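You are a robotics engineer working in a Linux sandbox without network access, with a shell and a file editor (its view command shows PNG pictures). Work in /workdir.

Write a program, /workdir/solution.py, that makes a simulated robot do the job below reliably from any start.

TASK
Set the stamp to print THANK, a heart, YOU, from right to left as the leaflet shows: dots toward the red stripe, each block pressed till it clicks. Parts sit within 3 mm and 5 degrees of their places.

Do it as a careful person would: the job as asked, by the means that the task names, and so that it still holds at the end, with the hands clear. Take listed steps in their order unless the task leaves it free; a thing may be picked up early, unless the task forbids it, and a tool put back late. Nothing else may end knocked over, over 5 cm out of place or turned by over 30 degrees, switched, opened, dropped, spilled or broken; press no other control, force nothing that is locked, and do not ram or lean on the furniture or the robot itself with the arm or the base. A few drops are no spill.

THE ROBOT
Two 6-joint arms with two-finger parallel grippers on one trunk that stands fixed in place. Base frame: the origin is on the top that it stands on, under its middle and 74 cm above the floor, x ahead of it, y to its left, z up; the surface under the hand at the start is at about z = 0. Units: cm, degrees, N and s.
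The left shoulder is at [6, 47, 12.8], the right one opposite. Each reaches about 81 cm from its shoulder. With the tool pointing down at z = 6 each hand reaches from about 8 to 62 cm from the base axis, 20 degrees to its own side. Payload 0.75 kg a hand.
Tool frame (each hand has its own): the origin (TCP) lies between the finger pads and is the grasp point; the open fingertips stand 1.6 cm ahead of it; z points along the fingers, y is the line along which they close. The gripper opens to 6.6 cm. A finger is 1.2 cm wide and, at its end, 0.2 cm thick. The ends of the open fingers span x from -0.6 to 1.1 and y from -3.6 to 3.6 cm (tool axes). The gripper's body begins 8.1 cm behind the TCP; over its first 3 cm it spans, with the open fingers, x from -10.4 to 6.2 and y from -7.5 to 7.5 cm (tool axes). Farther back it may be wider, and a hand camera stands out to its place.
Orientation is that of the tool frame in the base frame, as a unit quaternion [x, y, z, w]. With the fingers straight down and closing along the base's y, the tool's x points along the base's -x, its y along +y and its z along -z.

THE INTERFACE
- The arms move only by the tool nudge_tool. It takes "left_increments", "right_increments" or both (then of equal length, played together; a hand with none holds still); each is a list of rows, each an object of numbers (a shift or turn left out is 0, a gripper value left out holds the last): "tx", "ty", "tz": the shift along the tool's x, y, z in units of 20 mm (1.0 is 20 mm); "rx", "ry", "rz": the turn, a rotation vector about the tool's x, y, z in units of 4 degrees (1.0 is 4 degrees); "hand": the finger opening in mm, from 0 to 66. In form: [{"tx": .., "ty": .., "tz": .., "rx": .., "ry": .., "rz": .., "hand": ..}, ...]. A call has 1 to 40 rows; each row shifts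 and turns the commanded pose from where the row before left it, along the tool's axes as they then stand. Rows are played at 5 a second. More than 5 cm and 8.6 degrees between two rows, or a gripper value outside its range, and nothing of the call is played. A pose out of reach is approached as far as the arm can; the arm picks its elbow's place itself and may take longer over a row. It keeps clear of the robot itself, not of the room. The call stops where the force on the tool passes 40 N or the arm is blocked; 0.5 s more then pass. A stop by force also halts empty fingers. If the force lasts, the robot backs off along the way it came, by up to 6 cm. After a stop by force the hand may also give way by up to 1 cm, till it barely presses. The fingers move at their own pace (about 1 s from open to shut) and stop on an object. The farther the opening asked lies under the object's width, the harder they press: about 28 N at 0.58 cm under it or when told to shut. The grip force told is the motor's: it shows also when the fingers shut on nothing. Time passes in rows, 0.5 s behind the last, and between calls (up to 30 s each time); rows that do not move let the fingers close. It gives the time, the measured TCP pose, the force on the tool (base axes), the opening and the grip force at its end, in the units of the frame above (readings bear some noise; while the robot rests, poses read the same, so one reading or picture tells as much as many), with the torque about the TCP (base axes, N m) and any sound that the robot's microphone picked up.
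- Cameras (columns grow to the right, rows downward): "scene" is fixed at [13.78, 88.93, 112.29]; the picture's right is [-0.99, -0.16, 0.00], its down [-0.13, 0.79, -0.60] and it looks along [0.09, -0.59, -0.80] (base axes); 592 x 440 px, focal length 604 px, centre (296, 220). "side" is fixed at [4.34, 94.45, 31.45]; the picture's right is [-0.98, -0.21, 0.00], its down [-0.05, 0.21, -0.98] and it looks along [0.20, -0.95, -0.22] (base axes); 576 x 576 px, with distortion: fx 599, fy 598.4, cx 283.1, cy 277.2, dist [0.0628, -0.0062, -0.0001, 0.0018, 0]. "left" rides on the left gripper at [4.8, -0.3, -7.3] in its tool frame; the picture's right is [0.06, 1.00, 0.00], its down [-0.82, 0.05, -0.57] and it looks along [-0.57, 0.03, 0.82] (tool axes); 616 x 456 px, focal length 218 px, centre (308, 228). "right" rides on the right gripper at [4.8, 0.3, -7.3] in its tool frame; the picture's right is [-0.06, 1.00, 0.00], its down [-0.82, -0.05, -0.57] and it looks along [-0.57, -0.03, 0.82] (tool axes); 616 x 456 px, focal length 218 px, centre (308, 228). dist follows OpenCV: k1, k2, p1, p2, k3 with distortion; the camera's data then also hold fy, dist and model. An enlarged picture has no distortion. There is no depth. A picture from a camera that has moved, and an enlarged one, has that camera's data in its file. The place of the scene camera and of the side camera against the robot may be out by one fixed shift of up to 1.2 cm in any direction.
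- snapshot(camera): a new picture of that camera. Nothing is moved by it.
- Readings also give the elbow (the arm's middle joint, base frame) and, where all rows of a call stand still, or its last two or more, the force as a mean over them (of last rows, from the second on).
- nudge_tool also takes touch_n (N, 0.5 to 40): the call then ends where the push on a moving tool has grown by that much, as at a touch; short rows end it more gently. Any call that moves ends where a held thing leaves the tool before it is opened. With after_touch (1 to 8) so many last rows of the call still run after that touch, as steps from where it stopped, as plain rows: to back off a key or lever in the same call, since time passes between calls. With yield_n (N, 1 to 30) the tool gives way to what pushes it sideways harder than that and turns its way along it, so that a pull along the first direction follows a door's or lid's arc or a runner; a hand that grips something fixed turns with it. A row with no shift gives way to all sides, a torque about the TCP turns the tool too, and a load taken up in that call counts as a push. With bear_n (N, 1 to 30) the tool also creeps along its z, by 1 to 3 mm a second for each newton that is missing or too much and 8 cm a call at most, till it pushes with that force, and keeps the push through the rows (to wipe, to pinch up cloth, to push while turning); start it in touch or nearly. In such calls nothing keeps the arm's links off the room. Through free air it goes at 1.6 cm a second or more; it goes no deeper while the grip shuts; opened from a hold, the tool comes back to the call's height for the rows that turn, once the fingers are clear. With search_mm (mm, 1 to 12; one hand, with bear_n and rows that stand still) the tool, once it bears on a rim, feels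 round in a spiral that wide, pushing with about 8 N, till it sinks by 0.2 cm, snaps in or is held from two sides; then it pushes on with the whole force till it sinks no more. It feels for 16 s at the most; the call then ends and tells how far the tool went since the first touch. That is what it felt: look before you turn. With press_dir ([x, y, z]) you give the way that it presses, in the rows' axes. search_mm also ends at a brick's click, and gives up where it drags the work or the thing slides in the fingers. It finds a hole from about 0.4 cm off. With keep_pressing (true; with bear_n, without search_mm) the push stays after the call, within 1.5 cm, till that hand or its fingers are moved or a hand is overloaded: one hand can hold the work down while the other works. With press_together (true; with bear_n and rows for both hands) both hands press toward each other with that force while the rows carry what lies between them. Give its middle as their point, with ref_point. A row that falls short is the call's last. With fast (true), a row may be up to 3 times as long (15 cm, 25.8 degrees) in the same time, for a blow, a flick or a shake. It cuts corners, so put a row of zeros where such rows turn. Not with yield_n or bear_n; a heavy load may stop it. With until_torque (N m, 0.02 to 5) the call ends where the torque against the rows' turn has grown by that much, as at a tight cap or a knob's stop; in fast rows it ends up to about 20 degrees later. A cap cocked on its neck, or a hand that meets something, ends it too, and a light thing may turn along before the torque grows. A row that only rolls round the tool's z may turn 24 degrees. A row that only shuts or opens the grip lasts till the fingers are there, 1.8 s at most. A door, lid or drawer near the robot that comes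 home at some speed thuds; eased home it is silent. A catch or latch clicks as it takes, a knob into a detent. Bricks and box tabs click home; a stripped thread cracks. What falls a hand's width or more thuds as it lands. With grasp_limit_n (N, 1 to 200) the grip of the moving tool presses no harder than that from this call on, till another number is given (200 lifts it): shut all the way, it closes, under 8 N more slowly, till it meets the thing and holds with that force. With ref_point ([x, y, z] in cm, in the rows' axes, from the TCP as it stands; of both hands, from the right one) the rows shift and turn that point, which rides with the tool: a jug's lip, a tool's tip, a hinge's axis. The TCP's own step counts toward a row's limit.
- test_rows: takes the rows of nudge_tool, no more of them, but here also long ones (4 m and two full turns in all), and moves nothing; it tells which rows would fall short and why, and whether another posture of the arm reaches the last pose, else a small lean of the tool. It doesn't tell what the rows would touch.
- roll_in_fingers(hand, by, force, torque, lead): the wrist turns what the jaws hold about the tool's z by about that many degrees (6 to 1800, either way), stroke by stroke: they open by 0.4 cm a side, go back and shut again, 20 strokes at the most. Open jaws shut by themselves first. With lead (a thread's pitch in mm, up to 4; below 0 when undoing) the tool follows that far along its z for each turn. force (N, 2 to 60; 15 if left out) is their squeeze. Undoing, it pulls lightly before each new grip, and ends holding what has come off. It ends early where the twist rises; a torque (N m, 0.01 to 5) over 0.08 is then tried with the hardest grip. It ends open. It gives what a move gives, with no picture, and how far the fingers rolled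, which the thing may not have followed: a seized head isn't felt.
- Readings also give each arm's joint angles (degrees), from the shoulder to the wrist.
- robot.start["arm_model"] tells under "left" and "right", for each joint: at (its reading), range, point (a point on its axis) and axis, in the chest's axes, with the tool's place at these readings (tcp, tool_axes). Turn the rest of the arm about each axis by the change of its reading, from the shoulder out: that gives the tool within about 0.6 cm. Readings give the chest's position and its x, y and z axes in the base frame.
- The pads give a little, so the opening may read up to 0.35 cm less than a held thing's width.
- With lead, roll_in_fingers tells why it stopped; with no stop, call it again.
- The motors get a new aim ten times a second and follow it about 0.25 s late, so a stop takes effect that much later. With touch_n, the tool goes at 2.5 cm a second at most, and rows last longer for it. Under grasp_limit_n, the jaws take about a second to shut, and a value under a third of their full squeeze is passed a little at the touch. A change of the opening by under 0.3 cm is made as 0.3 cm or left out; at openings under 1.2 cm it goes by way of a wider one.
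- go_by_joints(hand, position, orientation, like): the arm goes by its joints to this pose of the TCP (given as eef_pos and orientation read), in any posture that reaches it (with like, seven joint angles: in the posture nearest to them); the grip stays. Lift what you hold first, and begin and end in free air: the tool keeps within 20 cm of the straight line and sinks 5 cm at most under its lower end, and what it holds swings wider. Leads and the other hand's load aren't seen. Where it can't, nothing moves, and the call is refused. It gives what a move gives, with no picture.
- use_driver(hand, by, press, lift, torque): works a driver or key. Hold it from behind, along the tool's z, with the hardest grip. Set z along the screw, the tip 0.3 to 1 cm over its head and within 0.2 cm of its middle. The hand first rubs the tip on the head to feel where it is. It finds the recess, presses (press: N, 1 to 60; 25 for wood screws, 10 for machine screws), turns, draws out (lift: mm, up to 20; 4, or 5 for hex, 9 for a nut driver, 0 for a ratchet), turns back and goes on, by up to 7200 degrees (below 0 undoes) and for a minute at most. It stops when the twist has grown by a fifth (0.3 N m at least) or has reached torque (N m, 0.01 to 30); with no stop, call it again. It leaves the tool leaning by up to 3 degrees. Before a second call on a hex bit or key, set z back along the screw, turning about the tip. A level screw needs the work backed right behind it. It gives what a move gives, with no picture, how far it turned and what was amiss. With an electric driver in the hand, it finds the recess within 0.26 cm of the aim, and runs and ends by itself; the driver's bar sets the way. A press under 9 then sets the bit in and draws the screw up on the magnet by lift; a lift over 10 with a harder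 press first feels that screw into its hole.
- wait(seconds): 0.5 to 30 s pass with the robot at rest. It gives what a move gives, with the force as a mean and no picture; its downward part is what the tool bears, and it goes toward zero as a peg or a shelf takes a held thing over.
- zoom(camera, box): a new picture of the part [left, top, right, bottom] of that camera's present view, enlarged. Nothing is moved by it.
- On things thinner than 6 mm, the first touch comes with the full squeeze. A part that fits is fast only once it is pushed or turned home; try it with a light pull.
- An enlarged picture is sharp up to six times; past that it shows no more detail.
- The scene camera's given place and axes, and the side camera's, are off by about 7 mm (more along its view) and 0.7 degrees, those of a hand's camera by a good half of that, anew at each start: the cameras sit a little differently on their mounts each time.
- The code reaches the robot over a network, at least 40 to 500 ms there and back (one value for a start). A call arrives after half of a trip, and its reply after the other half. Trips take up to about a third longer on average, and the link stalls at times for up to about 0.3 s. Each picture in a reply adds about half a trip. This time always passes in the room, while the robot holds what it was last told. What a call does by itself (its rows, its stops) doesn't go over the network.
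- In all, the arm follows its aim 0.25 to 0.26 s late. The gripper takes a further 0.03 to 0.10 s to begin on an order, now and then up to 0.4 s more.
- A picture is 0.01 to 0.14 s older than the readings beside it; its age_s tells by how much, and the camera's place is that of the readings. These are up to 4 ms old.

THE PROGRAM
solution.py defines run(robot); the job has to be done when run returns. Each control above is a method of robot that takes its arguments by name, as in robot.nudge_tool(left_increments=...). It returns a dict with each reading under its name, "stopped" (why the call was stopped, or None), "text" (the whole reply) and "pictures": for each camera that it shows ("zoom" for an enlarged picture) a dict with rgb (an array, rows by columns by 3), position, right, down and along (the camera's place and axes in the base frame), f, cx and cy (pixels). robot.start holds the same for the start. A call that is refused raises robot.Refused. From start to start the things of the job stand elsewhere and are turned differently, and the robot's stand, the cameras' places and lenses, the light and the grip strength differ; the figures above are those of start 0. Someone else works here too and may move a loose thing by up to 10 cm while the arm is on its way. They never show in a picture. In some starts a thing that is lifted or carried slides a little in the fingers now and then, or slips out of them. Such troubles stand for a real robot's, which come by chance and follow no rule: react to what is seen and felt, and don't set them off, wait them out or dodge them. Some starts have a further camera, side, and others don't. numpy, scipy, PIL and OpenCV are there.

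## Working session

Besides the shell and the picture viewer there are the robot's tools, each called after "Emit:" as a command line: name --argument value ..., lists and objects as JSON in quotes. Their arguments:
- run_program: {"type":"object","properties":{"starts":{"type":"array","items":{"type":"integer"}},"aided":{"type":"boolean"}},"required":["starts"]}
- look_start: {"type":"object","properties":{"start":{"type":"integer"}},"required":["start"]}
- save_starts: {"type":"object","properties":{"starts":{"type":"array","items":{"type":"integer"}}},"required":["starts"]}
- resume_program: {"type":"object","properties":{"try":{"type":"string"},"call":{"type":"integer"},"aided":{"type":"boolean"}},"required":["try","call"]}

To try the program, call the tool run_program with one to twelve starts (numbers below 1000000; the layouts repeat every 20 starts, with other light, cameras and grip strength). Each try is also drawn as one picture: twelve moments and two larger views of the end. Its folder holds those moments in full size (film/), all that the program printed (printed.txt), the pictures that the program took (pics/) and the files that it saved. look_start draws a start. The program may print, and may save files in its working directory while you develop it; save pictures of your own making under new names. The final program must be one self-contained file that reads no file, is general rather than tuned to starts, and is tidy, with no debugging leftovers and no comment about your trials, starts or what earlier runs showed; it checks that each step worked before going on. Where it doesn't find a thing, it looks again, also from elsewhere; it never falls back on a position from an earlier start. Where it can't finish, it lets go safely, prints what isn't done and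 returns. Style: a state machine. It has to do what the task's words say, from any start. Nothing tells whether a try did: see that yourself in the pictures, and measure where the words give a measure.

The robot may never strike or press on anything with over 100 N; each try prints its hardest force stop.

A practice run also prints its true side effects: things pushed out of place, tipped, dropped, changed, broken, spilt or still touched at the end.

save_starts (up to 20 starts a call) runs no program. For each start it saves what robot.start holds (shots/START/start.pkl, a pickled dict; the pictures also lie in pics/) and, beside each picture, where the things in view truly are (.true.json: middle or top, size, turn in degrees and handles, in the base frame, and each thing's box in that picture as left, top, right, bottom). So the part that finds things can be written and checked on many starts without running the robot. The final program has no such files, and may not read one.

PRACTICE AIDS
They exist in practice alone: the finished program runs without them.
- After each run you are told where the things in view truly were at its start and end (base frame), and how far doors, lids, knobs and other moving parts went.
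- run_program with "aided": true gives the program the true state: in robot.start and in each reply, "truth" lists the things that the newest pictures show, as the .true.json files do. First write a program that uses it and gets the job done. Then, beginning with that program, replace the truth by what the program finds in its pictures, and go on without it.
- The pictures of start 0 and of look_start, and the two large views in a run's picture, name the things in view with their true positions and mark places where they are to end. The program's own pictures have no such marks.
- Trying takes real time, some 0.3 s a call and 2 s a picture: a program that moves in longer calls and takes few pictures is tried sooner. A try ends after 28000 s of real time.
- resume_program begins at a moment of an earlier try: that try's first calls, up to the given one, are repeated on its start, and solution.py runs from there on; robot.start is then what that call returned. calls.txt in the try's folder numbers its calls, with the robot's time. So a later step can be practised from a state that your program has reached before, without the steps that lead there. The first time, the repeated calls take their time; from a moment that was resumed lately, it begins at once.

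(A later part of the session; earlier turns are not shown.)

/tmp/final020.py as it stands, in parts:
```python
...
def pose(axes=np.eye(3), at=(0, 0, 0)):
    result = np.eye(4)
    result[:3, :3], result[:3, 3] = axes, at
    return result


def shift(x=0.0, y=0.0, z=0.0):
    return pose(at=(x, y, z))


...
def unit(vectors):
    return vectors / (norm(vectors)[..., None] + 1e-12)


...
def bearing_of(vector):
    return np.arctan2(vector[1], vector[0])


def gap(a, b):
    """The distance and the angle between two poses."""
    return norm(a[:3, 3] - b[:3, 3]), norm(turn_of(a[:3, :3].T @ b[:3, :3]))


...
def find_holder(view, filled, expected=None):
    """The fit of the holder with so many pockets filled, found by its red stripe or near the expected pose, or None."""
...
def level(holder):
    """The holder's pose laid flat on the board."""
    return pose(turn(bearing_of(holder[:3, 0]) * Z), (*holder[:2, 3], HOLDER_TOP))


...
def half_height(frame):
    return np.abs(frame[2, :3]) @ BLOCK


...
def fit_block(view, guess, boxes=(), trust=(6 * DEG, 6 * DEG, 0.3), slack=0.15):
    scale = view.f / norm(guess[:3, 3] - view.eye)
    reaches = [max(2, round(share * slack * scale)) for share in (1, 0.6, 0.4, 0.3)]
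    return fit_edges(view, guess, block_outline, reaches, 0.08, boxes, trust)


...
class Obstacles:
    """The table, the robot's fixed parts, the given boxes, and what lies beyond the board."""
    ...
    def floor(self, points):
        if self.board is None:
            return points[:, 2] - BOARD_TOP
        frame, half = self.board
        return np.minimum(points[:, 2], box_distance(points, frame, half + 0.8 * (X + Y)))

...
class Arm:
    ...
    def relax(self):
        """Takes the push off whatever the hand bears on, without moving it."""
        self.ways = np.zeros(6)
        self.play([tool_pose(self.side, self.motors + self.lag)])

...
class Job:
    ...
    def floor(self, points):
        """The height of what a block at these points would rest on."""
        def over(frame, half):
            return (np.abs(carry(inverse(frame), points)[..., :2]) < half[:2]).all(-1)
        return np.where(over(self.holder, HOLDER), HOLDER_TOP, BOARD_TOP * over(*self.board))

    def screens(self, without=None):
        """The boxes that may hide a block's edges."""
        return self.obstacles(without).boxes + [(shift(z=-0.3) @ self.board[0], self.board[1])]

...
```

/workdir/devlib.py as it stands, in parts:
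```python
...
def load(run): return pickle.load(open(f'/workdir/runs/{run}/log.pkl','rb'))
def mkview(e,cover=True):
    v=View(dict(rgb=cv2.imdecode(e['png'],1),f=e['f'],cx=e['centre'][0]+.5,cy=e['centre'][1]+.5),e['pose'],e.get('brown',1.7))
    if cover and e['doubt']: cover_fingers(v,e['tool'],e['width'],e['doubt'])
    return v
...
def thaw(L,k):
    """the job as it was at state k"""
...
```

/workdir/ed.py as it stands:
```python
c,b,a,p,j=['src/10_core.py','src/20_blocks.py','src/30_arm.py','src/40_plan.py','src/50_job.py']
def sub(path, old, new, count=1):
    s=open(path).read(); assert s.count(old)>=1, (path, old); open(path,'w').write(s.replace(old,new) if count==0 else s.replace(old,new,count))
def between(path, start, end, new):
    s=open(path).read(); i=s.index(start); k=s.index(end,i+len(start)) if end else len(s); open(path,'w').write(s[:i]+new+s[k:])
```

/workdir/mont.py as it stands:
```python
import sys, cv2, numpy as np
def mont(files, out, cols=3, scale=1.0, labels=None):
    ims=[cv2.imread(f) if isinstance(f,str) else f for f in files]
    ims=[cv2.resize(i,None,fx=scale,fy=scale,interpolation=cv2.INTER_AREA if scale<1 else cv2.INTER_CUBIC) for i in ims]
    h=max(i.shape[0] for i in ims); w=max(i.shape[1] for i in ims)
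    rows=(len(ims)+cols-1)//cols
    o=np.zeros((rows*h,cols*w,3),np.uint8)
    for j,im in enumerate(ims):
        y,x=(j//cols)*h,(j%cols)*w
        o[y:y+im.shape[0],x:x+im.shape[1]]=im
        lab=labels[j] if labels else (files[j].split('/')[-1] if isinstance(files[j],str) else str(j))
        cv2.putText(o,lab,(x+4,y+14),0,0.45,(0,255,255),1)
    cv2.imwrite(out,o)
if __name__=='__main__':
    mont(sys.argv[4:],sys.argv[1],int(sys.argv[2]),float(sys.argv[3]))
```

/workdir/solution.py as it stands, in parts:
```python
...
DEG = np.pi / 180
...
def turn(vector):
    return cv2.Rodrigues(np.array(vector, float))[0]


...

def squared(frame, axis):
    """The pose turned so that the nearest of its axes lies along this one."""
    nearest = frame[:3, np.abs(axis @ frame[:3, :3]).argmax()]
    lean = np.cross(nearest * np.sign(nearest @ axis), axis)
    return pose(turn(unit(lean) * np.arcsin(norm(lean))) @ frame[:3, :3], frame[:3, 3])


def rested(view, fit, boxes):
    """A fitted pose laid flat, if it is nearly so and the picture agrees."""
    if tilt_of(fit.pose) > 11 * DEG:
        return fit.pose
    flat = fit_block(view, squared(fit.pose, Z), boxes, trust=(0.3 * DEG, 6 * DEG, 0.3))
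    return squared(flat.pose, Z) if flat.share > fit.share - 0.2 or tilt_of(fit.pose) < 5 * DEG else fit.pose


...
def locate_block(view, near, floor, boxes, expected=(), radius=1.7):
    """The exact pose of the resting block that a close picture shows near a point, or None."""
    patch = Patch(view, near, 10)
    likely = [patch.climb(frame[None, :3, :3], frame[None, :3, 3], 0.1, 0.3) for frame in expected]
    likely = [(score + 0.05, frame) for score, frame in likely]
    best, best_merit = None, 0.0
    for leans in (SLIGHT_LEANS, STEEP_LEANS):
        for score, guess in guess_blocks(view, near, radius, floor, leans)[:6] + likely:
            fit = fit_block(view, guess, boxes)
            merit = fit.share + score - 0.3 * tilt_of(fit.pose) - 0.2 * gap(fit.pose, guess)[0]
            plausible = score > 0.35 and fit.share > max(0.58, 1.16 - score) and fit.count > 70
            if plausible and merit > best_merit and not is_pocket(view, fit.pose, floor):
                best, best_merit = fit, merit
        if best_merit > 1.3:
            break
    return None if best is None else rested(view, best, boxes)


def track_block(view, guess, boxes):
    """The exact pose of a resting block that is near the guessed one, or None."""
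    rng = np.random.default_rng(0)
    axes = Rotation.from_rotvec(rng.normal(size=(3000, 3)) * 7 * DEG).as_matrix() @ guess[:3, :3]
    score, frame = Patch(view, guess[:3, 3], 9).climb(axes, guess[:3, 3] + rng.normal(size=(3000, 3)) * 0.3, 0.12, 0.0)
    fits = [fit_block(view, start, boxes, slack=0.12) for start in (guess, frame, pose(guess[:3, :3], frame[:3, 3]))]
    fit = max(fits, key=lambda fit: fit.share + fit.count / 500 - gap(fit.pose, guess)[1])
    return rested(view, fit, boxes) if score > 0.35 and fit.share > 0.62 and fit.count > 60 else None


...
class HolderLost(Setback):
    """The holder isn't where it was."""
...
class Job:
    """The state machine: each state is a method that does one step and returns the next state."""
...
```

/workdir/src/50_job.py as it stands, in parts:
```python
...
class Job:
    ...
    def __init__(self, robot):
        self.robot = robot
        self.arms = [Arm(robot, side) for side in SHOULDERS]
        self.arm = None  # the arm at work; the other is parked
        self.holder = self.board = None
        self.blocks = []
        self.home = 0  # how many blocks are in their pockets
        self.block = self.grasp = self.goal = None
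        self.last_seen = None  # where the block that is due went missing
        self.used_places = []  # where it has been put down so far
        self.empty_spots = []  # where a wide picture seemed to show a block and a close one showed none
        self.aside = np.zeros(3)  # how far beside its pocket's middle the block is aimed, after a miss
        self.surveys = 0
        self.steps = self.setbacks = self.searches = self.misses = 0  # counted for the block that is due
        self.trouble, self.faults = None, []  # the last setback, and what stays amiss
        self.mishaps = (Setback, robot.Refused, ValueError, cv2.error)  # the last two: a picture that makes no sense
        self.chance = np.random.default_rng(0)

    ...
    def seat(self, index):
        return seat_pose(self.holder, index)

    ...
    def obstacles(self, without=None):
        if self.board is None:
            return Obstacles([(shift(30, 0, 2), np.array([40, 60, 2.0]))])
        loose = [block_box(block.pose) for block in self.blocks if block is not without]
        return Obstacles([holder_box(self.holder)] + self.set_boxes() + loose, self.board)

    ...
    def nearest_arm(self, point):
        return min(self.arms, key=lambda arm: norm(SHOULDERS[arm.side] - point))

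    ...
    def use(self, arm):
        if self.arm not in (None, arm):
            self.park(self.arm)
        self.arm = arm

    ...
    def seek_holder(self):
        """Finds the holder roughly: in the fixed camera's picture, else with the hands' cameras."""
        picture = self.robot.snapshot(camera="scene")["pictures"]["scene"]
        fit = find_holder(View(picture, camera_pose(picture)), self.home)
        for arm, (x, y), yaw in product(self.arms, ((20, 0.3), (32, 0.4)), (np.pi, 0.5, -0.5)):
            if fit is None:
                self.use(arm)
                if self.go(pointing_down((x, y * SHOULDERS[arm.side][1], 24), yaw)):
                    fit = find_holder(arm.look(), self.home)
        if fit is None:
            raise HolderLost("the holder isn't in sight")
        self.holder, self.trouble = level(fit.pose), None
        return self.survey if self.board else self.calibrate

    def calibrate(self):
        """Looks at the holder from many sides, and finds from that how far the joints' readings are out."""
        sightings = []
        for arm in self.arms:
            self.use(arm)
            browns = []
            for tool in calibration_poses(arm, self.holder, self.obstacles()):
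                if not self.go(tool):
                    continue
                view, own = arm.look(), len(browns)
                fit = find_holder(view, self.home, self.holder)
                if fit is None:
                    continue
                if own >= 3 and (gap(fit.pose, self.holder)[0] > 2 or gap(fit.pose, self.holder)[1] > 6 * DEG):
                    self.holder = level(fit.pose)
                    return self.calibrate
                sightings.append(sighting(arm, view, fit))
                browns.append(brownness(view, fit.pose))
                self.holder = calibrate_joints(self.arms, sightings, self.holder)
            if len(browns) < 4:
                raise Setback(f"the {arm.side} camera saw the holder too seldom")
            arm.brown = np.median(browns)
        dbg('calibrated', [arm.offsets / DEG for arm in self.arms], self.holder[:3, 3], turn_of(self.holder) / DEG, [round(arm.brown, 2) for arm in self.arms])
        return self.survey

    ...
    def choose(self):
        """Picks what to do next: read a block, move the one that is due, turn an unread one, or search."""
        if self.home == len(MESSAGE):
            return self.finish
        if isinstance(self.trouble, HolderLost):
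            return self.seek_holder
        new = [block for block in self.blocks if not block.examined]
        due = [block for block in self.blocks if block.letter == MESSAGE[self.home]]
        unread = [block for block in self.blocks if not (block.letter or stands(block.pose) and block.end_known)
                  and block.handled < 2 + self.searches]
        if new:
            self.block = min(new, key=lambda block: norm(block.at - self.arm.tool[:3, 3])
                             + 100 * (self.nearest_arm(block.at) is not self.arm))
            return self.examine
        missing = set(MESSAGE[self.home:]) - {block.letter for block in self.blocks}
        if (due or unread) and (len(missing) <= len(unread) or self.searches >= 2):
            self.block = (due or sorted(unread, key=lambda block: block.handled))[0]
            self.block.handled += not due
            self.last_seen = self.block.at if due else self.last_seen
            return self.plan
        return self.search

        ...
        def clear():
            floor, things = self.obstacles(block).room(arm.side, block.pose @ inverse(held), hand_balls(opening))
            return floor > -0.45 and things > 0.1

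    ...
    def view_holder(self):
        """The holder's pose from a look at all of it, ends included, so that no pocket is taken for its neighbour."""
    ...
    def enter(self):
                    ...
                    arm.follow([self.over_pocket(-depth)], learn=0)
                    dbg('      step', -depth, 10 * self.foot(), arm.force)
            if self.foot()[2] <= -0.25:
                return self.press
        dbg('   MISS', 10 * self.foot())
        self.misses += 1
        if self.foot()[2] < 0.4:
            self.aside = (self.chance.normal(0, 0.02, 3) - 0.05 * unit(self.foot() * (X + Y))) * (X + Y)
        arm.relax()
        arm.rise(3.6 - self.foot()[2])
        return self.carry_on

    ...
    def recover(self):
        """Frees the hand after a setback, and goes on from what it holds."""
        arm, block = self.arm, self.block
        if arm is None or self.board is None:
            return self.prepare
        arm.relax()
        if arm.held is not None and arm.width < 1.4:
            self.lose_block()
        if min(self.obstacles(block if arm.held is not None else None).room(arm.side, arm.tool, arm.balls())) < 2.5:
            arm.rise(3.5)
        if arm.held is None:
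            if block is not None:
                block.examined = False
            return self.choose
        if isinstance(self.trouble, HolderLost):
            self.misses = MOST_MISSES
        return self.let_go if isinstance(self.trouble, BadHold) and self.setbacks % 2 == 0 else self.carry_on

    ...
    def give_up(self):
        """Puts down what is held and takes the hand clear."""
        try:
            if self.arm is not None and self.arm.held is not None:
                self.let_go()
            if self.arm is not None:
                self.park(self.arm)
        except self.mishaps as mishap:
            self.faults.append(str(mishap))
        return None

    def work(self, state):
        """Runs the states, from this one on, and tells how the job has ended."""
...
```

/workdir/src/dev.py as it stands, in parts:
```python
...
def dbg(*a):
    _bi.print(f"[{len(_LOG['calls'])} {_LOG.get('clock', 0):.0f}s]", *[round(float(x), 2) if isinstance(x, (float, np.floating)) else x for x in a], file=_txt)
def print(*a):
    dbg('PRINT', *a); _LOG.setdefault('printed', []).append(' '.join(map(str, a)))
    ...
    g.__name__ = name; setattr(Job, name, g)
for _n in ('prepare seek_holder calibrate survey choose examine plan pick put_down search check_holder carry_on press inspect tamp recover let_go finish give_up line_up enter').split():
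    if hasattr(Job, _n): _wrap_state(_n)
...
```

```bash
cd /workdir && cat ed.py && cat > t39.py <<'E'
from devlib import *
import multiprocessing as mp
def deeper(view, fit, boxes):
    ray = unit(fit.pose[:3, 3] - view.eye)
    others = [fit_block(view, shift(*depth * ray) @ fit.pose, boxes, slack=0.12) for depth in (0.35, 0.7)]
    best = max(others, key=lambda other: other.share)
    return best if best.share > fit.share + 0.05 and best.count > fit.count else fit
def do(run):
    L=load(run); out=[]; tot=0
    for e in L['views']:
        if e['by'] not in ('pick',) or e['f']<250: continue
        try: job=thaw(L,e['state']+1)
        except IndexError: continue
        if job.block is None: continue
        g=job.block.pose; v=mkview(e); bx=job.screens(job.block)
        f=fit_block(v,g,bx,slack=.12)
        if f.share<.45: continue
        tot+=1
        d=deeper(v,f,bx)
        if d is not f:
            z=half_height(g)+job.floor(g[None,:3,3])[0]
            out.append(f"{run} {e['n']} {f.share:.2f} {f.count} dz {f.pose[2,3]-z:.2f} -> {d.share:.2f} {d.count} dz {d.pose[2,3]-z:.2f} moved {gap(f.pose,d.pose)[0]:.2f}")
    return tot,out
if __name__=='__main__':
    runs=[r.split('/')[-1] for r in sorted(glob.glob('runs/018_*')+glob.glob('runs/020_*'))]
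    with mp.Pool(8) as p: R=p.map(do,runs)
    print(sum(r[0] for r in R))
    for r in R:
        for l in r[1]: print(l)
E
OMP_NUM_THREADS=1 python3 t39.py
```

```text
c,b,a,p,j=['src/10_core.py','src/20_blocks.py','src/30_arm.py','src/40_plan.py','src/50_job.py']
def sub(path, old, new, count=1):
    s=open(path).read(); assert s.count(old)>=1, (path, old); open(path,'w').write(s.replace(old,new) if count==0 else s.replace(old,new,count))
def between(path, start, end, new):
    s=open(path).read(); i=s.index(start); k=s.index(end,i+len(start)) if end else len(s); open(path,'w').write(s[:i]+new+s[k:])
1026
018_start72 92 0.76 133 dz -0.08 -> 0.88 155 dz -0.10 moved 0.02
018_start73 58 0.84 147 dz 0.13 -> 0.90 159 dz 0.12 moved 0.03
018_start73 110 0.82 144 dz -0.00 -> 0.88 154 dz -0.05 moved 0.10
018_start73 156 0.77 116 dz -0.22 -> 0.83 124 dz -0.25 moved 0.04
018_start73 158 0.87 153 dz 0.08 -> 0.95 168 dz 0.07 moved 0.05
018_start73 220 0.87 153 dz 0.03 -> 0.97 170 dz 0.02 moved 0.03
018_start74 122 0.87 153 dz 0.11 -> 0.96 169 dz 0.09 moved 0.02
018_start74 176 0.68 120 dz 0.04 -> 0.77 136 dz -0.03 moved 0.09
018_start75 69 0.89 157 dz 0.04 -> 0.97 170 dz 0.02 moved 0.02
018_start76 117 0.80 141 dz -0.02 -> 0.89 156 dz -0.02 moved 0.02
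018_start76 208 0.69 122 dz -0.08 -> 0.76 134 dz -0.10 moved 0.02
018_start77 211 0.83 146 dz -0.00 -> 0.90 158 dz -0.12 moved 0.13
018_start78 85 0.79 118 dz 0.00 -> 0.86 129 dz -0.02 moved 0.03
018_start78 156 0.74 130 dz -0.09 -> 0.85 149 dz -0.08 moved 0.01
018_start78 198 0.82 144 dz -0.08 -> 0.88 155 dz -0.11 moved 0.04
018_start78 200 0.80 140 dz -0.08 -> 0.88 155 dz -0.12 moved 0.07
018_start79 109 0.85 149 dz 0.06 -> 0.90 159 dz 0.04 moved 0.03
018_start80 55 0.86 151 dz 0.06 -> 0.92 162 dz 0.04 moved 0.02
018_start80 216 0.86 151 dz 0.04 -> 0.92 162 dz 0.02 moved 0.03
018_start81 149 0.68 102 dz 0.11 -> 0.93 106 dz 0.11 moved 0.00
018_start81 179 0.95 108 dz 0.04 -> 1.00 114 dz 0.06 moved 0.05
018_start81 203 0.63 95 dz -0.08 -> 0.74 111 dz -0.23 moved 0.20
018_start81 216 0.88 155 dz -0.11 -> 0.98 173 dz -0.13 moved 0.04
018_start83 71 0.77 103 dz -0.50 -> 0.91 161 dz -0.49 moved 0.05
018_start83 109 0.61 108 dz 0.05 -> 0.70 123 dz -0.04 moved 0.20
020_start84 58 0.90 159 dz 0.10 -> 0.97 171 dz 0.08 moved 0.04
020_start84 153 0.87 153 dz 0.01 -> 0.96 169 dz -0.02 moved 0.03
020_start85 126 0.64 113 dz 0.21 -> 0.78 137 dz -0.17 moved 0.79
020_start85 130 0.63 111 dz 0.20 -> 0.76 134 dz -0.17 moved 0.77
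020_start85 132 0.56 99 dz 0.09 -> 0.66 117 dz -0.10 moved 0.46
020_start85 134 0.68 120 dz 0.22 -> 0.81 143 dz -0.15 moved 0.75
020_start85 136 0.51 90 dz 0.17 -> 0.70 124 dz -0.05 moved 0.57
020_start85 138 0.66 117 dz 0.18 -> 0.85 150 dz -0.16 moved 0.73
020_start85 140 0.59 103 dz 0.21 -> 0.72 127 dz -0.10 moved 0.81
020_start85 142 0.63 111 dz 0.18 -> 0.76 133 dz -0.17 moved 0.74
020_start85 144 0.51 90 dz 0.16 -> 0.65 115 dz -0.03 moved 0.47
020_start85 210 0.83 146 dz -0.08 -> 0.89 156 dz -0.11 moved 0.03
020_start88 70 0.85 150 dz 0.08 -> 0.94 165 dz 0.07 moved 0.01
020_start88 93 0.85 150 dz 0.08 -> 0.90 159 dz 0.07 moved 0.01
020_start88 104 0.78 137 dz 0.07 -> 0.90 159 dz 0.08 moved 0.01
020_start88 191 0.86 152 dz 0.07 -> 0.97 170 dz -0.06 moved 0.13
020_start88 200 0.82 144 dz 0.05 -> 0.90 159 dz -0.04 moved 0.16
020_start88 207 0.88 155 dz 0.07 -> 0.97 170 dz 0.01 moved 0.06
020_start89 259 0.84 148 dz -0.03 -> 0.90 159 dz -0.05 moved 0.03
020_start91 69 0.87 153 dz 0.08 -> 1.00 176 dz 0.07 moved 0.01
020_start91 94 0.90 159 dz 0.06 -> 0.98 172 dz 0.04 moved 0.06
020_start91 156 0.89 157 dz 0.01 -> 0.95 168 dz 0.01 moved 0.02
020_start94 129 0.73 129 dz 0.12 -> 0.80 140 dz 0.02 moved 0.24
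```

```bash
cd /workdir && python3 - <<'E'
from ed import *
sub(b,'''def squared(frame, axis):''','''def deepened(view, fit, boxes):
    """The fit, or a better one farther from the camera: a shadow beside a block makes it look larger."""
    ray = unit(fit.pose[:3, 3] - view.eye)
    others = (fit_block(view, shift(*depth * ray) @ fit.pose, boxes, slack=0.12) for depth in (0.35, 0.7))
    best = max(others, key=lambda other: other.share)
    return best if best.share > fit.share + 0.05 and best.count > fit.count else fit


def squared(frame, axis):''')
sub(b,'''return None if best is None else rested(view, best, boxes)''','''return None if best is None else rested(view, deepened(view, best, boxes), boxes)''')
sub(b,'''    fit = max(fits, key=lambda fit: fit.share + fit.count / 500 - gap(fit.pose, guess)[1])
    return rested(view, fit, boxes) if score > 0.35 and fit.share > 0.62 and''','''    fit = deepened(view, max(fits, key=lambda fit: fit.share + fit.count / 500 - gap(fit.pose, guess)[1]), boxes)
    return rested(view, fit, boxes) if score > 0.35 and fit.share > 0.6 and''')
E
cat > inject2.py <<'E'

# ---- dev only: the holder is believed to be elsewhere
_F = dict(done=set())
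def _once(key):
    if key in _F['done']: return False
    _F['done'].add(key); dbg('INJECT', key); return True
_chk, _line, _insp = Job.check_holder, Job.line_up, Job.inspect
def _chk2(self):
    if self.home == 1 and _once('holder lost at check'):
        self.holder = shift(5, 6) @ self.holder @ pose(turn(15 * DEG * Z))
        raise HolderLost('injected')
    return _chk(self)
def _line2(self):
    if self.home == 4 and _once('holder belief off at line_up'):
        self.holder = shift(-3, 4) @ self.holder @ pose(turn(-10 * DEG * Z))
    return _line(self)
def _insp2(self):
    r = _insp(self)
    if self.home == 7 and _once('holder lost, hand empty'):
        self.holder = shift(4, -7) @ self.holder
        raise HolderLost('injected')
    return r
for _n, _f in dict(line_up=_line2, check_holder=_chk2, inspect=_insp2).items():
    _f.__name__ = _n; setattr(Job, _n, _f)
E
cat build.py; python3 build.py inject2.py && tail -5 solution.py && grep -n INJECT solution.py
```

```text
"""python3 build.py [final] [x.py ...] [run:state]"""
import sys,glob,re,pickle,base64
src=''.join(open(f).read() for f in sorted(glob.glob('/workdir/src/[0-9]*.py')))
args=sys.argv[1:]
if 'final' in args:
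    src=''.join(l for l in src.splitlines(True) if not l.lstrip().startswith('dbg('))
else:
    for a in args:
        if a.endswith('.py'): src+='\n'+open(a).read()
        else:
            run,k=a.split(':'); call,name,blob=pickle.load(open(f'/workdir/runs/{run}/log.pkl','rb'))['states'][int(k)]
            src+=f'\nRESUME=({name!r},{base64.b64encode(blob)!r})\n'; print('resume',run,'call',call,name)
    src+=open('/workdir/src/dev.py').read()
compile(src,'solution.py','exec'); open('/workdir/solution.py','w').write(src); print(len(src.splitlines()),'lines')
2060 lines
        else: _run(_Rec(robot))
    except Exception:
        dbg(_tb.format_exc()); _bi.print('CRASH', _tb.format_exc()[-300:])
    _pickle.dump(_LOG, open('log.pkl', 'wb'))
    _bi.print(f"real {_time.time() - t:.0f} cpu {_time.process_time() - c:.0f} views {len(_LOG['views'])}", ' | '.join(_LOG.get('printed', []))[-500:])
1959:    _F['done'].add(key); dbg('INJECT', key); return True
```

Emit:
run_program --starts '[85,84,73,78]'

```text
start 85: the program ran to its end; ended at 1541 s after 1084 calls; force stops 0; side effects: none; picture: runs/021_start85/film.png
truly, at the start (base frame, cm): letter a block middle [32.5, 25.7, 2.3], turned -90.0 degrees; heart type block middle [32.5, 15.3, 2.3], turned -90.0 degrees; letter k block middle [15.3, 27.6, 0.9], turned -93.0 degrees; letter n block middle [17.4, 6.3, 0.9], turned 87.0 degrees; letter h block middle [37.5, -16.1, 1.7], turned -168.0 degrees; letter o block middle [35.5, -23.5, 1.7], turned 120.0 degrees; letter t block middle [32.3, -35.2, 1.7], turned -71.0 degrees; letter u block middle [28.0, -20.2, 1.7], turned 68.0 degrees; letter y block middle [27.5, -28.3, 1.7], turned 164.0 degrees; letter v block middle [25.0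, -24.5, 2.3], turned -90.0 degrees; letter e block middle [32.5, 20.5, 2.3], turned -90.0 degrees; brown type holder middle [28.0, -2.0, 1.9], turned -90.0 degrees; letter l block middle [25.0, 20.5, 2.3], turned -90.0 degrees; blue project board middle [36.5, -2.0, 0.4], turned -90.0 degrees; stamp leaflet middle [66.4, -2.7, 13.3], turned -86.0 degrees
truly, at the end (base frame, cm): letter a block middle [28.3, -6.3, 3.5], turned -90.0 degrees; heart type block middle [28.3, 0.3, 3.5], turned -90.0 degrees; letter k block middle [28.3, -1.9, 3.5], turned -90.0 degrees; letter n block middle [28.3, -4.1, 3.5], turned -90.0 degrees; letter h block middle [28.3, -8.5, 3.5], turned -90.0 degrees; letter o block middle [28.2, 4.7, 3.5], turned -90.0 degrees; letter t block middle [28.3, -10.7, 3.5], turned -90.0 degrees; letter u block middle [28.2, 6.9, 3.5], turned -90.0 degrees; letter y block middle [28.2, 2.5, 3.5], turned -90.0 degrees; letter v block middle [25.0, -24.5, 2.3], turned -90.0 degrees; letter e block middle [32.5, 20.5, 2.3], turned -90.0 degrees; letter l block middle [25.0, 20.5, 2.3], turned -90.0 degrees
real 1391 cpu 252 views 270 All nine blocks are set and have clicked.

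start 84: the program ran to its end; ended at 1791 s after 1164 calls; force stops 0; side effects: none; picture: runs/021_start84/film.png
truly, at the start (base frame, cm): letter a block middle [29.9, 31.0, 1.7], turned -163.0 degrees; heart type block middle [24.6, 15.6, 1.7], turned -111.0 degrees; letter k block middle [15.5, 32.8, 1.7], turned 94.0 degrees; letter n block middle [15.0, 15.3, 2.3], turned -90.0 degrees; letter h block middle [22.5, -19.3, 2.3], turned -90.0 degrees; letter o block middle [22.5, -24.5, 2.3], turned -90.0 degrees; letter t block middle [27.3, -27.1, 1.7], turned 92.0 degrees; letter u block middle [7.9, -13.0, 0.9], turned 137.0 degrees; letter y block middle [8.3, -31.5, 0.9], turned -107.0 degrees; letter e block middle [22.5, 20.5, 2.3], turned -90.0 degrees; blue project board middle [26.5, -2.0, 0.4], turned -90.0 degrees; stamp leaflet middle [57.8, 2.8, 13.3], turned -89.0 degrees; letter v block middle [15.0, -24.5, 2.3], turned -90.0 degrees; brown type holder middle [18.0, -2.0, 1.9], turned -90.0 degrees; letter l block middle [15.0, 20.5, 2.3], turned -90.0 degrees
truly, at the end (base frame, cm): letter a block middle [18.1, -6.5, 3.5], turned -90.0 degrees; heart type block middle [18.2, 0.1, 3.5], turned -90.0 degrees; letter k block middle [18.1, -2.1, 3.5], turned -90.0 degrees; letter n block middle [18.1, -4.3, 3.5], turned -90.0 degrees; letter h block middle [18.1, -8.7, 3.5], turned -90.0 degrees; letter o block middle [18.2, 4.5, 3.5], turned -90.0 degrees; letter t block middle [18.1, -10.9, 3.5], turned -90.0 degrees; letter u block middle [18.2, 6.7, 3.5], turned -90.0 degrees; letter y block middle [18.2, 2.3, 3.5], turned -90.0 degrees; letter e block middle [22.5, 20.5, 2.3], turned -90.0 degrees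; letter v block middle [15.0, -24.5, 2.3], turned -90.0 degrees; letter l block middle [15.0, 20.5, 2.3], turned -90.0 degrees
real 1621 cpu 296 views 292 All nine blocks are set and have clicked.

start 73: the program ran to its end; ended at 1850 s after 1314 calls; force stops 0; side effects: none; picture: runs/021_start73/film.png
truly, at the start (base frame, cm): letter a block middle [32.5, 30.7, 2.3], turned -90.0 degrees; heart type block middle [37.0, 14.0, 1.7], turned 143.0 degrees; letter k block middle [20.1, 29.8, 1.7], turned 164.0 degrees; letter n block middle [20.3, 11.2, 1.7], turned -166.0 degrees; letter h block middle [37.5, -14.8, 1.7], turned 1.0 degrees; letter o block middle [33.6, -20.2, 1.7], turned 157.0 degrees; letter t block middle [39.4, -31.4, 1.7], turned 129.0 degrees; letter u block middle [27.7, -12.7, 1.7], turned 41.0 degrees; letter y block middle [24.3, -32.0, 1.7], turned -109.0 degrees; letter e block middle [32.5, 25.5, 2.3], turned -90.0 degrees; letter v block middle [25.0, -19.5, 2.3], turned -90.0 degrees; letter l block middle [25.0, 25.5, 2.3], turned -90.0 degrees; brown type holder middle [28.0, 3.0, 1.9], turned -90.0 degrees; blue project board middle [36.5, 3.0, 0.4], turned -90.0 degrees; stamp leaflet middle [67.5, 1.9, 13.3], turned -91.0 degrees
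truly, at the end (base frame, cm): letter a block middle [24.0, -1.5, 3.5], turned -104.0 degrees; heart type block middle [25.6, 4.8, 3.5], turned -104.0 degrees; letter k block middle [25.0, 2.7, 3.5], turned -104.0 degrees; letter n block middle [24.5, 0.6, 3.5], turned -104.0 degrees; letter h block middle [23.4, -3.7, 3.5], turned -104.0 degrees; letter o block middle [26.7, 9.1, 3.5], turned -104.0 degrees; letter t block middle [22.9, -5.8, 3.5], turned -104.0 degrees; letter u block middle [27.2, 11.2, 3.5], turned -104.0 degrees; letter y block middle [26.1, 7.0, 3.5], turned -104.0 degrees; letter e block middle [32.5, 25.5, 2.3], turned -90.0 degrees; letter l block middle [25.0, 25.5, 2.3], turned -90.0 degrees; letter v block middle [25.0, -19.5, 2.3], turned -90.0 degrees; brown type holder middle [25.0, 2.7, 1.9], turned -104.0 degrees
real 1746 cpu 281 views 333 All nine blocks are set and have clicked.

start 78: the program ran to its end; ended at 951 s after 543 calls; force stops 0; side effects: none; picture: runs/021_start78/film.png
truly, at the start (base frame, cm): letter a block middle [24.7, 29.6, 1.7], turned -156.0 degrees; heart type block middle [22.5, 20.3, 2.3], turned -90.0 degrees; letter k block middle [12.5, 36.3, 1.7], turned 19.0 degrees; letter n block middle [5.6, 21.4, 0.9], turned -60.0 degrees; letter h block middle [24.1, -15.1, 1.7], turned -50.0 degrees; letter o block middle [22.5, -19.5, 2.3], turned -90.0 degrees; letter t block middle [27.7, -25.6, 1.7], turned -43.0 degrees; letter u block middle [15.5, -11.2, 1.7], turned 92.0 degrees; letter y block middle [8.7, -22.6, 0.9], turned -91.0 degrees; letter e block middle [22.5, 25.5, 2.3], turned -90.0 degrees; blue project board middle [26.5, 3.0, 0.4], turned -90.0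 degrees; letter l block middle [15.0, 25.5, 2.3], turned -90.0 degrees; brown type holder middle [18.0, 3.0, 1.9], turned -90.0 degrees; stamp leaflet middle [56.7, 6.6, 13.3], turned -90.0 degrees; letter v block middle [15.0, -19.5, 2.3], turned -90.0 degrees
truly, at the end (base frame, cm): letter a block middle [24.7, 29.6, 1.7], turned -157.0 degrees; heart type block middle [22.5, 20.3, 2.3], turned -90.0 degrees; letter k block middle [12.5, 36.3, 1.7], turned 20.0 degrees; letter n block middle [5.6, 21.4, 0.9], turned -60.0 degrees; letter h block middle [18.6, -3.8, 2.3], turned -165.0 degrees; letter o block middle [22.5, -19.5, 2.3], turned -90.0 degrees; letter t block middle [13.9, -4.8, 3.5], turned -101.0 degrees; letter u block middle [20.4, -14.8, 1.7], turned 91.0 degrees; letter y block middle [8.7, -22.6, 0.9], turned -52.0 degrees; letter e block middle [22.5, 25.5, 2.3], turned -90.0 degrees; letter l block middle [15.0, 25.5, 2.3], turned -90.0 degrees; letter v block middle [15.0, -19.5, 2.3], turned -90.0 degrees
real 828 cpu 205 views 158 Not done: not set: H, A, N, K, heart, Y, O, U (no way to take the block was found)
```

```bash
cd /workdir && n=$(grep -n INJECT runs/021_start78/dev.txt | head -1 | cut -d: -f1); sed -n "$((n-6)),\$p" runs/021_start78/dev.txt | grep -v -E '^\[[0-9]+ [0-9]+s\]        ?(step|press|tamp|held fit)' | sed -E 's/ +/ /g' | cut -c1-170 | head -120
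```

```text
[392 658s] creep [-0.38 0.68 -0.13] [0.1 1.3 3.6]
[393 659s] at [-0.06 -0.03 0.04] gripped 2.29
[394 661s] == 78 carry_on
[395 661s] held 113 [ 0.23 -0.01 1.83] moved [-0.04 -0.04 0.02] [ 0.46 -0.45 -0.22]
[395 661s] == 79 check_holder
[395 661s] INJECT holder lost at check
[395 661s] SETBACK check_holder injected
[395 661s] == 80 recover
[396 662s] == 81 carry_on
[397 662s] held 114 [ 0.23 -0.01 1.83] moved [ 0. -0. 0.] [ 0.09 -0.03 -0.01]
[397 662s] == 82 put_down
[400 669s] new block 0.48 [13.45 -5.21 2.3 ]
[401 669s] held 116 [ 0.25 -0.01 1.81] moved [ 0.02 0. -0.02] [ 0.18 -0.57 0.09]
[401 669s] == 83 carry_on
[402 669s] held 117 [ 0.25 -0.01 1.81] moved [-0. 0. 0.] [-0.02 0.02 -0.04]
[402 669s] == 84 put_down
[406 672s] held 119 [ 0.25 -0.01 1.84] moved [-0. -0. 0.02] [-0.05 -0.09 -0.01]
[408 676s] creep [-0. 0.55 -2.53] [ 0.1 0.5 19. ]
[409 676s] SETBACK put_down the block met something on its way down
[409 676s] == 85 recover
[411 679s] == 86 carry_on
[412 679s] held 120 [ 0.25 -0.02 1.8 ] moved [ 0. -0.01 -0.03] [ 0.95 -0.33 0.18]
[412 679s] == 87 check_holder
[430 720s] SETBACK check_holder the holder isn't where it was
[430 720s] == 88 recover
[431 722s] == 89 carry_on
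[432 722s] held 127 [ 0.24 -0.01 1.81] moved [-0.01 0.01 0. ] [-0.52 0.28 -0.18]
[432 722s] == 90 put_down
[436 724s] held 129 [ 0.24 -0.02 1.8 ] moved [ 0. -0. -0.01] [-0.02 0.22 0.04]
[438 728s] creep [-0.44 0.28 -2.63] [ 0.1 1.7 18.1]
[439 729s] SETBACK put_down the block met something on its way down
[439 729s] == 91 recover
[441 732s] == 92 carry_on
[442 732s] held 130 [ 0.25 -0.02 1.79] moved [ 0.01 -0. -0.01] [ 0.1 0.75 -0.03]
[442 732s] == 93 check_holder
[460 771s] SETBACK check_holder the holder isn't where it was
[460 771s] == 94 recover
[461 772s] == 95 carry_on
[462 772s] held 137 [ 0.24 -0.01 1.95] moved [-0.01 0.01 0.15] [-0.97 0.15 -0.06]
[462 772s] == 96 put_down
[466 775s] held 139 [ 0.25 -0. 1.94] moved [ 0.02 0. -0.01] [ 0.11 -0.4 0.06]
[468 779s] creep [ 0.5 0.23 -0.07] [0.7 1.9 3.7]
[469 780s] creep [-0.15 0.42 0.59] [0.4 2. 3.2]
[470 781s] creep [1.74 0.24 1.43] [-0.8 -1.3 2.3]
[471 782s] creep [ 0.78 -0.3 1.81] [1.8 3.6 1.7]
[471 782s] down [-0.05 -0.04 0.06] [1.8 3.6 1.7]
[475 786s] view 140 H [18.41 -3.64 2.36] [-0.2 -0.03 0.98] tilt 12 None
[475 786s] == 98 seek_holder
[476 786s] == 99 survey
[514 847s] new block 0.77 [13.56 -4.67 4.42]
[514 847s] new block 0.55 [18.17 -2.17 4.3 ]
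[514 847s] new block 0.55 [16.67 12.48 3.89]
[514 847s] == 101 examine
[517 881s] view 153 nothing at [16.67 12.48 3.89]
[520 885s] view 154 nothing at [16.67 12.48 3.89]
[520 885s] == 103 examine
[525 896s] view 155 nothing at [18.17 -2.17 4.3 ]
[528 900s] view 156 nothing at [18.17 -2.17 4.3 ]
[528 900s] == 105 examine
[531 904s] view 157 T [13.5 -4.61 3.42] [0. 0. 1.] tilt 0 T
[531 904s] SETBACK plan no way to take the block was found
[531 904s] == 108 recover
[532 909s] == 110 examine
[532 909s] SETBACK plan no way to take the block was found
[532 909s] == 113 recover
[533 913s] == 115 examine
[533 913s] SETBACK plan no way to take the block was found
[533 913s] == 118 recover
[534 917s] == 120 examine
[534 917s] SETBACK plan no way to take the block was found
[534 917s] == 123 recover
[535 921s] == 125 examine
[535 921s] SETBACK plan no way to take the block was found
[535 921s] == 128 recover
[536 925s] == 130 examine
[536 925s] SETBACK plan no way to take the block was found
[536 925s] == 133 recover
[537 928s] == 135 examine
[537 928s] SETBACK plan no way to take the block was found
[537 928s] == 138 recover
[538 932s] == 140 examine
[538 932s] SETBACK plan no way to take the block was found
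[538 932s] == 143 recover
[539 936s] == 145 examine
[539 936s] SETBACK plan no way to take the block was found
[539 936s] == 148 recover
[540 940s] == 150 examine
[540 940s] SETBACK plan no way to take the block was found
[540 940s] == 153 recover
[541 943s] == 155 examine
[541 943s] SETBACK plan no way to take the block was found
[541 943s] == 158 give_up
[543 951s] PRINT Not done: not set: H, A, N, K, heart, Y, O, U (no way to take the block was found)
```

View /workdir/runs/021_start78/film.png

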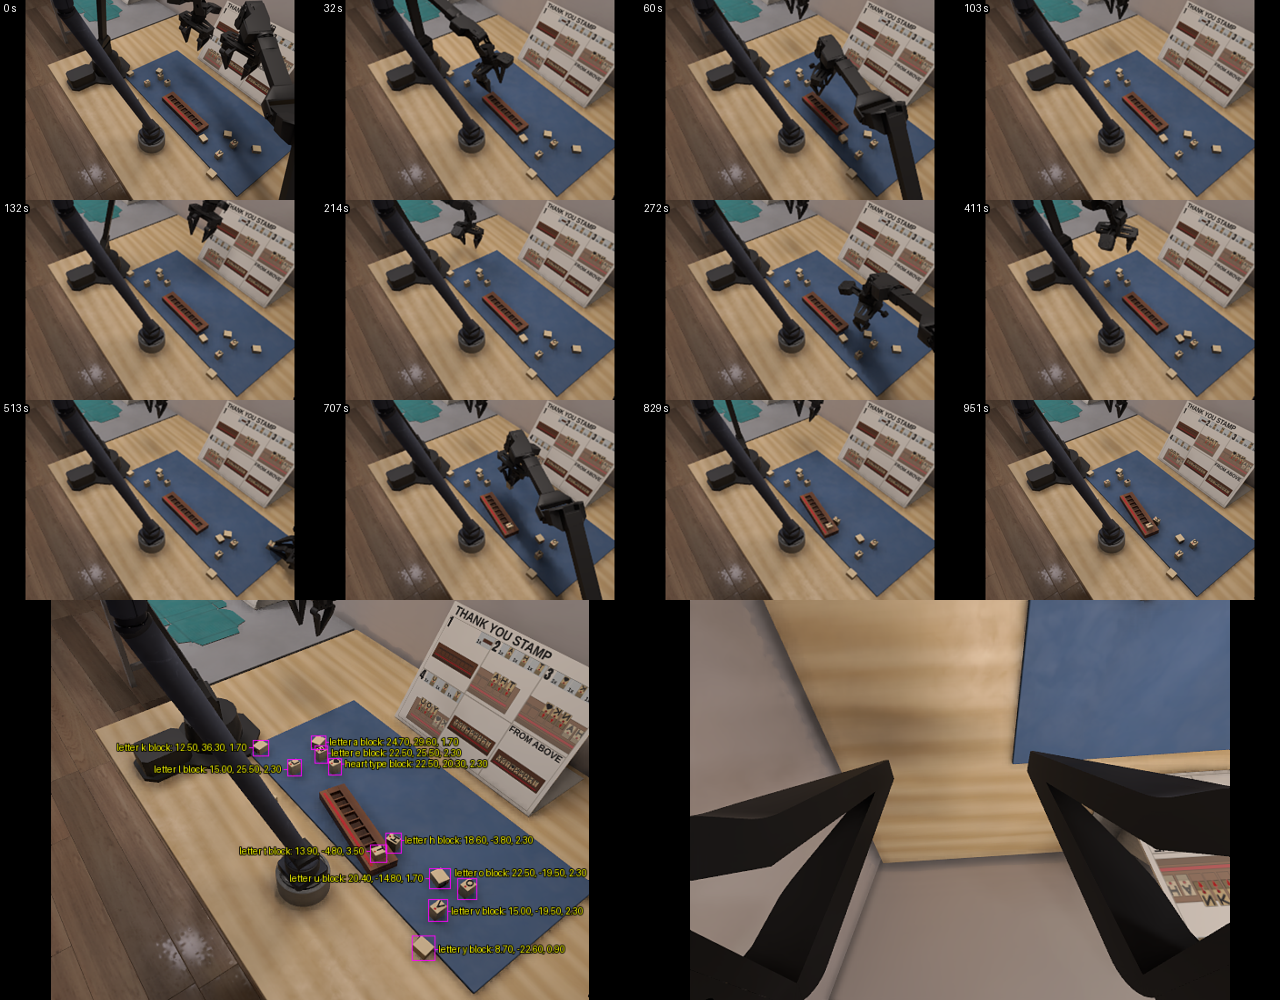

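```bash
cd /workdir && cat > t40.py <<'E'
from devlib import *
for run in ('021_start78','021_start73'):
  L=load(run); print(run); last=None
  for e in L['views']:
    if e['f']>250: continue
    job=thaw(L,e['state'])
    if job.board is None: continue
    v=mkview(e)
    f=find_holder(v,job.home,job.holder)
    if f is None: continue
    p=level(f.pose)
    if last is None or gap(p,last)[0]>.8 or gap(p,last)[1]>3*DEG:
        print('  view',e['n'],'call',e['call'],e['by'],'seen',p[:2,3],round(bearing_of(p[:3,0])/DEG),'belief',job.holder[:2,3],round(bearing_of(job.holder[:3,0])/DEG),'| previous sighting call',prev if last is not None else None)
    last=p; prev=e['call']
E
python3 t40.py; grep -n -E 'INJECT|SETBACK|SET |seek' runs/021_start73/dev.txt | cut -c1-140;  grep -n -E 'INJECT|SETBACK|SET |seek' runs/021_start78/dev.txt | cut -c1-140 | head -8
```

```text
021_start78
  view 58 call 187 overlook seen [17.69  3.05] -90 belief [17.66  3.17] -90 | previous sighting call None
  view 115 call 400 put_down seen [15.12  3.88] -101 belief [22.63  9.19] -75 | previous sighting call 385
  view 151 call 511 overlook seen [15.37  4.76] -100 belief [17.79  4.15] -101 | previous sighting call 508
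  view 152 call 514 overlook seen [15.23  3.86] -101 belief [17.79  4.15] -101 | previous sighting call 511
021_start73
  view 67 call 222 <genexpr> seen [28.36  3.53] -89 belief [28.32  3.52] -89 | previous sighting call None
  view 122 call 428 overlook seen [25.13  3.31] -104 belief [25.79  1.75] -105 | previous sighting call 269
  view 129 call 451 overlook seen [25.73  5.2 ] -103 belief [25.79  1.75] -105 | previous sighting call 448
  view 131 call 457 overlook seen [25.18  3.35] -103 belief [25.79  1.75] -105 | previous sighting call 451
  view 274 call 1067 overlook seen [24.91  1.74] -104 belief [25.3   3.24] -104 | previous sighting call 1064
  view 275 call 1070 overlook seen [25.22  3.27] -104 belief [25.3   3.24] -104 | previous sighting call 1067
2:[14 9s] == 1 seek_holder
129:[252 409s] SET T
170:[295 460s] INJECT holder lost at check
171:[295 460s] SETBACK check_holder injected
181:[304 470s] SETBACK put_down the block met something on its way down
191:[314 480s] SETBACK put_down the block met something on its way down
229:[379 579s] SETBACK check_holder the holder isn't where it was
238:[388 592s] SETBACK put_down the block met something on its way down
244:[409 634s] SETBACK check_holder the holder isn't where it was
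258:[424 649s] == 88 seek_holder
330:[545 836s] SET H
375:[593 892s] SET A
444:[667 979s] SET N
509:[739 1062s] INJECT holder belief off at line_up
511:[742 1067s] SETBACK line_up the holder isn't where it was
525:[758 1088s] == 149 seek_holder
574:[850 1241s] SET K
665:[951 1361s] SET heart
732:[1027 1460s] SET Y
733:[1027 1460s] INJECT holder lost, hand empty
734:[1027 1460s] SETBACK inspect injected
736:[1028 1461s] == 197 seek_holder
832:[1177 1682s] SET O
943:[1300 1833s] SET U
2:[14 12s] == 1 seek_holder
152:[325 568s] SET T
215:[395 661s] INJECT holder lost at check
216:[395 661s] SETBACK check_holder injected
232:[409 676s] SETBACK put_down the block met something on its way down
238:[430 720s] SETBACK check_holder the holder isn't where it was
247:[439 729s] SETBACK put_down the block met something on its way down
253:[460 771s] SETBACK check_holder the holder isn't where it was
```

```bash
cd /workdir && cat moved.py; ls runs/020_start85; cat runs/020_start85/calls.txt | head -5
```

```text
from devlib import *
import os
for d in sorted(glob.glob('runs/01[23]_start*'))+sys.argv[1:]:
    L=load(os.path.basename(d)); last={}; out=[]
    for e in L['views']:
        for k,t in e['truth'].items():
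            m=t.get('middle_cm') or t.get('middle') or t.get('position')
            if m is None:
                m=[v for kk,v in t.items() if 'middle' in kk or 'top' in kk][0]
            m=np.array(m,float)
            if k in last and norm(m-last[k][0])>1.5 and k not in [o[0] for o in out] and last[k][1]==0:
                held=e['held'] is not None
                if not held and abs(m[2]-last[k][0][2])<.9: out.append((k,e['call'],e['by'],last[k][0],m))
                last[k]=(m,1)
            elif k not in last: last[k]=(m,0)
    print(d[5:],[(k.replace('letter ','').replace(' block',''),c,b,a,m) for k,c,b,a,m in out])
calls.txt
dev.txt
film
film.png
log.pkl
pics
printed.txt
solution.py
1 0.1 s snapshot
2 0.1 s snapshot
3 0.3 s test_rows
4 4.2 s nudge_tool
5 4.3 s test_rows
```

```bash
cd /workdir && python3 moved.py 2>&1 | cut -c1-220
```

```text
012_start0 []
012_start1 []
012_start10 []
012_start11 []
012_start12 []
012_start2 []
012_start4 []
012_start5 []
012_start6 []
Traceback (most recent call last):
  File "/workdir/moved.py", line 9, in <module>
    m=[v for kk,v in t.items() if 'middle' in kk or 'top' in kk][0]
      ~~~~~~~~~~~~~~~~~~~~~~~~~~~~~~~~~~~~~~~~~~~~~~~~~~~~~~~~~~^^^
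IndexError: list index out of range
```

```bash
cd /workdir && python3 - <<'E'
from ed import *
sub(j,'''        self.holder = self.board = None
''','''        self.holder = self.board = None
        self.holder_lost = False
''')
sub(j,'''        if self.board is None:
            return Obstacles([(shift(30, 0, 2), np.array([40, 60, 2.0]))])
''','''        if self.board is None or self.holder_lost:  # then anything may stand anywhere
            return Obstacles([(shift(30, 0, 2), np.array([40, 60, 2.0]))], self.board)
''')
sub(j,'''        for arm, (x, y), yaw in product(self.arms, ((20, 0.3), (32, 0.4)), (np.pi, 0.5, -0.5)):''',
'''        arms = [arm for arm in self.arms if arm.held is not None] or self.arms
        for arm, (x, y), yaw in product(arms, ((20, 0.3), (32, 0.4)), (np.pi, 0.5, -0.5)):''')
sub(j,'''        self.holder, self.trouble = level(fit.pose), None
''','''        self.holder = level(fit.pose)
''')
sub(j,'''        return self.survey if self.board else self.calibrate
''','''        return self.regain_holder if self.board else self.calibrate

    def regain_holder(self):
        """Takes the exact pose of a holder that was lost, and goes on with the work."""
        if self.arm.held is None:
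            self.use(self.nearest_arm(self.seat(self.home)[:3, 3]))
        self.holder, self.holder_lost = level(self.view_holder()), False
        return self.choose if self.arm.held is None else self.carry_on
''')
sub(j,'''        if isinstance(self.trouble, HolderLost):
            return self.seek_holder
        new =''','''        new =''')
sub(j,'''        arm.relax()
        if arm.held is not None and arm.width < 1.4:''','''        self.holder_lost |= isinstance(self.trouble, HolderLost)
        arm.relax()
        if arm.held is not None and arm.width < 1.4:''')
between(j,'''        if arm.held is None:
            if block is not None:
                block.examined = False''','''        return self.let_go if isinstance(self.trouble, BadHold)''','''        if arm.held is None and block is not None:
            block.examined = False
        if self.holder_lost:
            return self.seek_holder
        if arm.held is None:
            return self.choose
''')
sub(j,'''        """Puts down what is held and takes the hand clear."""
''','''        """Puts down what is held and takes the hand clear."""
        self.holder_lost = False
''')
sub('src/dev.py',"prepare seek_holder calibrate","prepare seek_holder regain_holder calibrate")
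E
grep -n -A22 "def recover" src/50_job.py; grep -n -A28 "def seek_holder" src/50_job.py; python3 build.py inject2.py
```

```text
646:    def recover(self):
647-        """Frees the hand after a setback, and goes on from what it holds."""
648-        arm, block = self.arm, self.block
649-        if arm is None or self.board is None:
650-            return self.prepare
651-        self.holder_lost |= isinstance(self.trouble, HolderLost)
652-        arm.relax()
653-        if arm.held is not None and arm.width < 1.4:
654-            self.lose_block()
655-        if min(self.obstacles(block if arm.held is not None else None).room(arm.side, arm.tool, arm.balls())) < 2.5:
656-            arm.rise(3.5)
657-        if arm.held is None and block is not None:
658-            block.examined = False
659-        if self.holder_lost:
660-            return self.seek_holder
661-        if arm.held is None:
662-            return self.choose
663-        return self.let_go if isinstance(self.trouble, BadHold) and self.setbacks % 2 == 0 else self.carry_on
664-
665-    def lose_block(self):
666-        """Notes that the block has left the fingers, and is somewhere under them."""
667-        at = carry(self.arm.tool, self.arm.held[:3, 3])
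668-        at[2] = self.floor(at[None])[0] + BLOCK[1]
134:    def seek_holder(self):
135-        """Finds the holder roughly: in the fixed camera's picture, else with the hands' cameras."""
136-        picture = self.robot.snapshot(camera="scene")["pictures"]["scene"]
137-        fit = find_holder(View(picture, camera_pose(picture)), self.home)
138-        arms = [arm for arm in self.arms if arm.held is not None] or self.arms
139-        for arm, (x, y), yaw in product(arms, ((20, 0.3), (32, 0.4)), (np.pi, 0.5, -0.5)):
140-            if fit is None:
141-                self.use(arm)
142-                if self.go(pointing_down((x, y * SHOULDERS[arm.side][1], 24), yaw)):
143-                    fit = find_holder(arm.look(), self.home)
144-        if fit is None:
145-            raise HolderLost("the holder isn't in sight")
146-        self.holder = level(fit.pose)
147-        return self.regain_holder if self.board else self.calibrate
148-
149-    def regain_holder(self):
150-        """Takes the exact pose of a holder that was lost, and goes on with the work."""
151-        if self.arm.held is None:
152-            self.use(self.nearest_arm(self.seat(self.home)[:3, 3]))
153-        self.holder, self.holder_lost = level(self.view_holder()), False
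154-        return self.choose if self.arm.held is None else self.carry_on
155-
156-    def calibrate(self):
157-        """Looks at the holder from many sides, and finds from that how far the joints' readings are out."""
158-        sightings = []
159-        for arm in self.arms:
160-            self.use(arm)
161-            browns = []
162-            for tool in calibration_poses(arm, self.holder, self.obstacles()):
2069 lines
```

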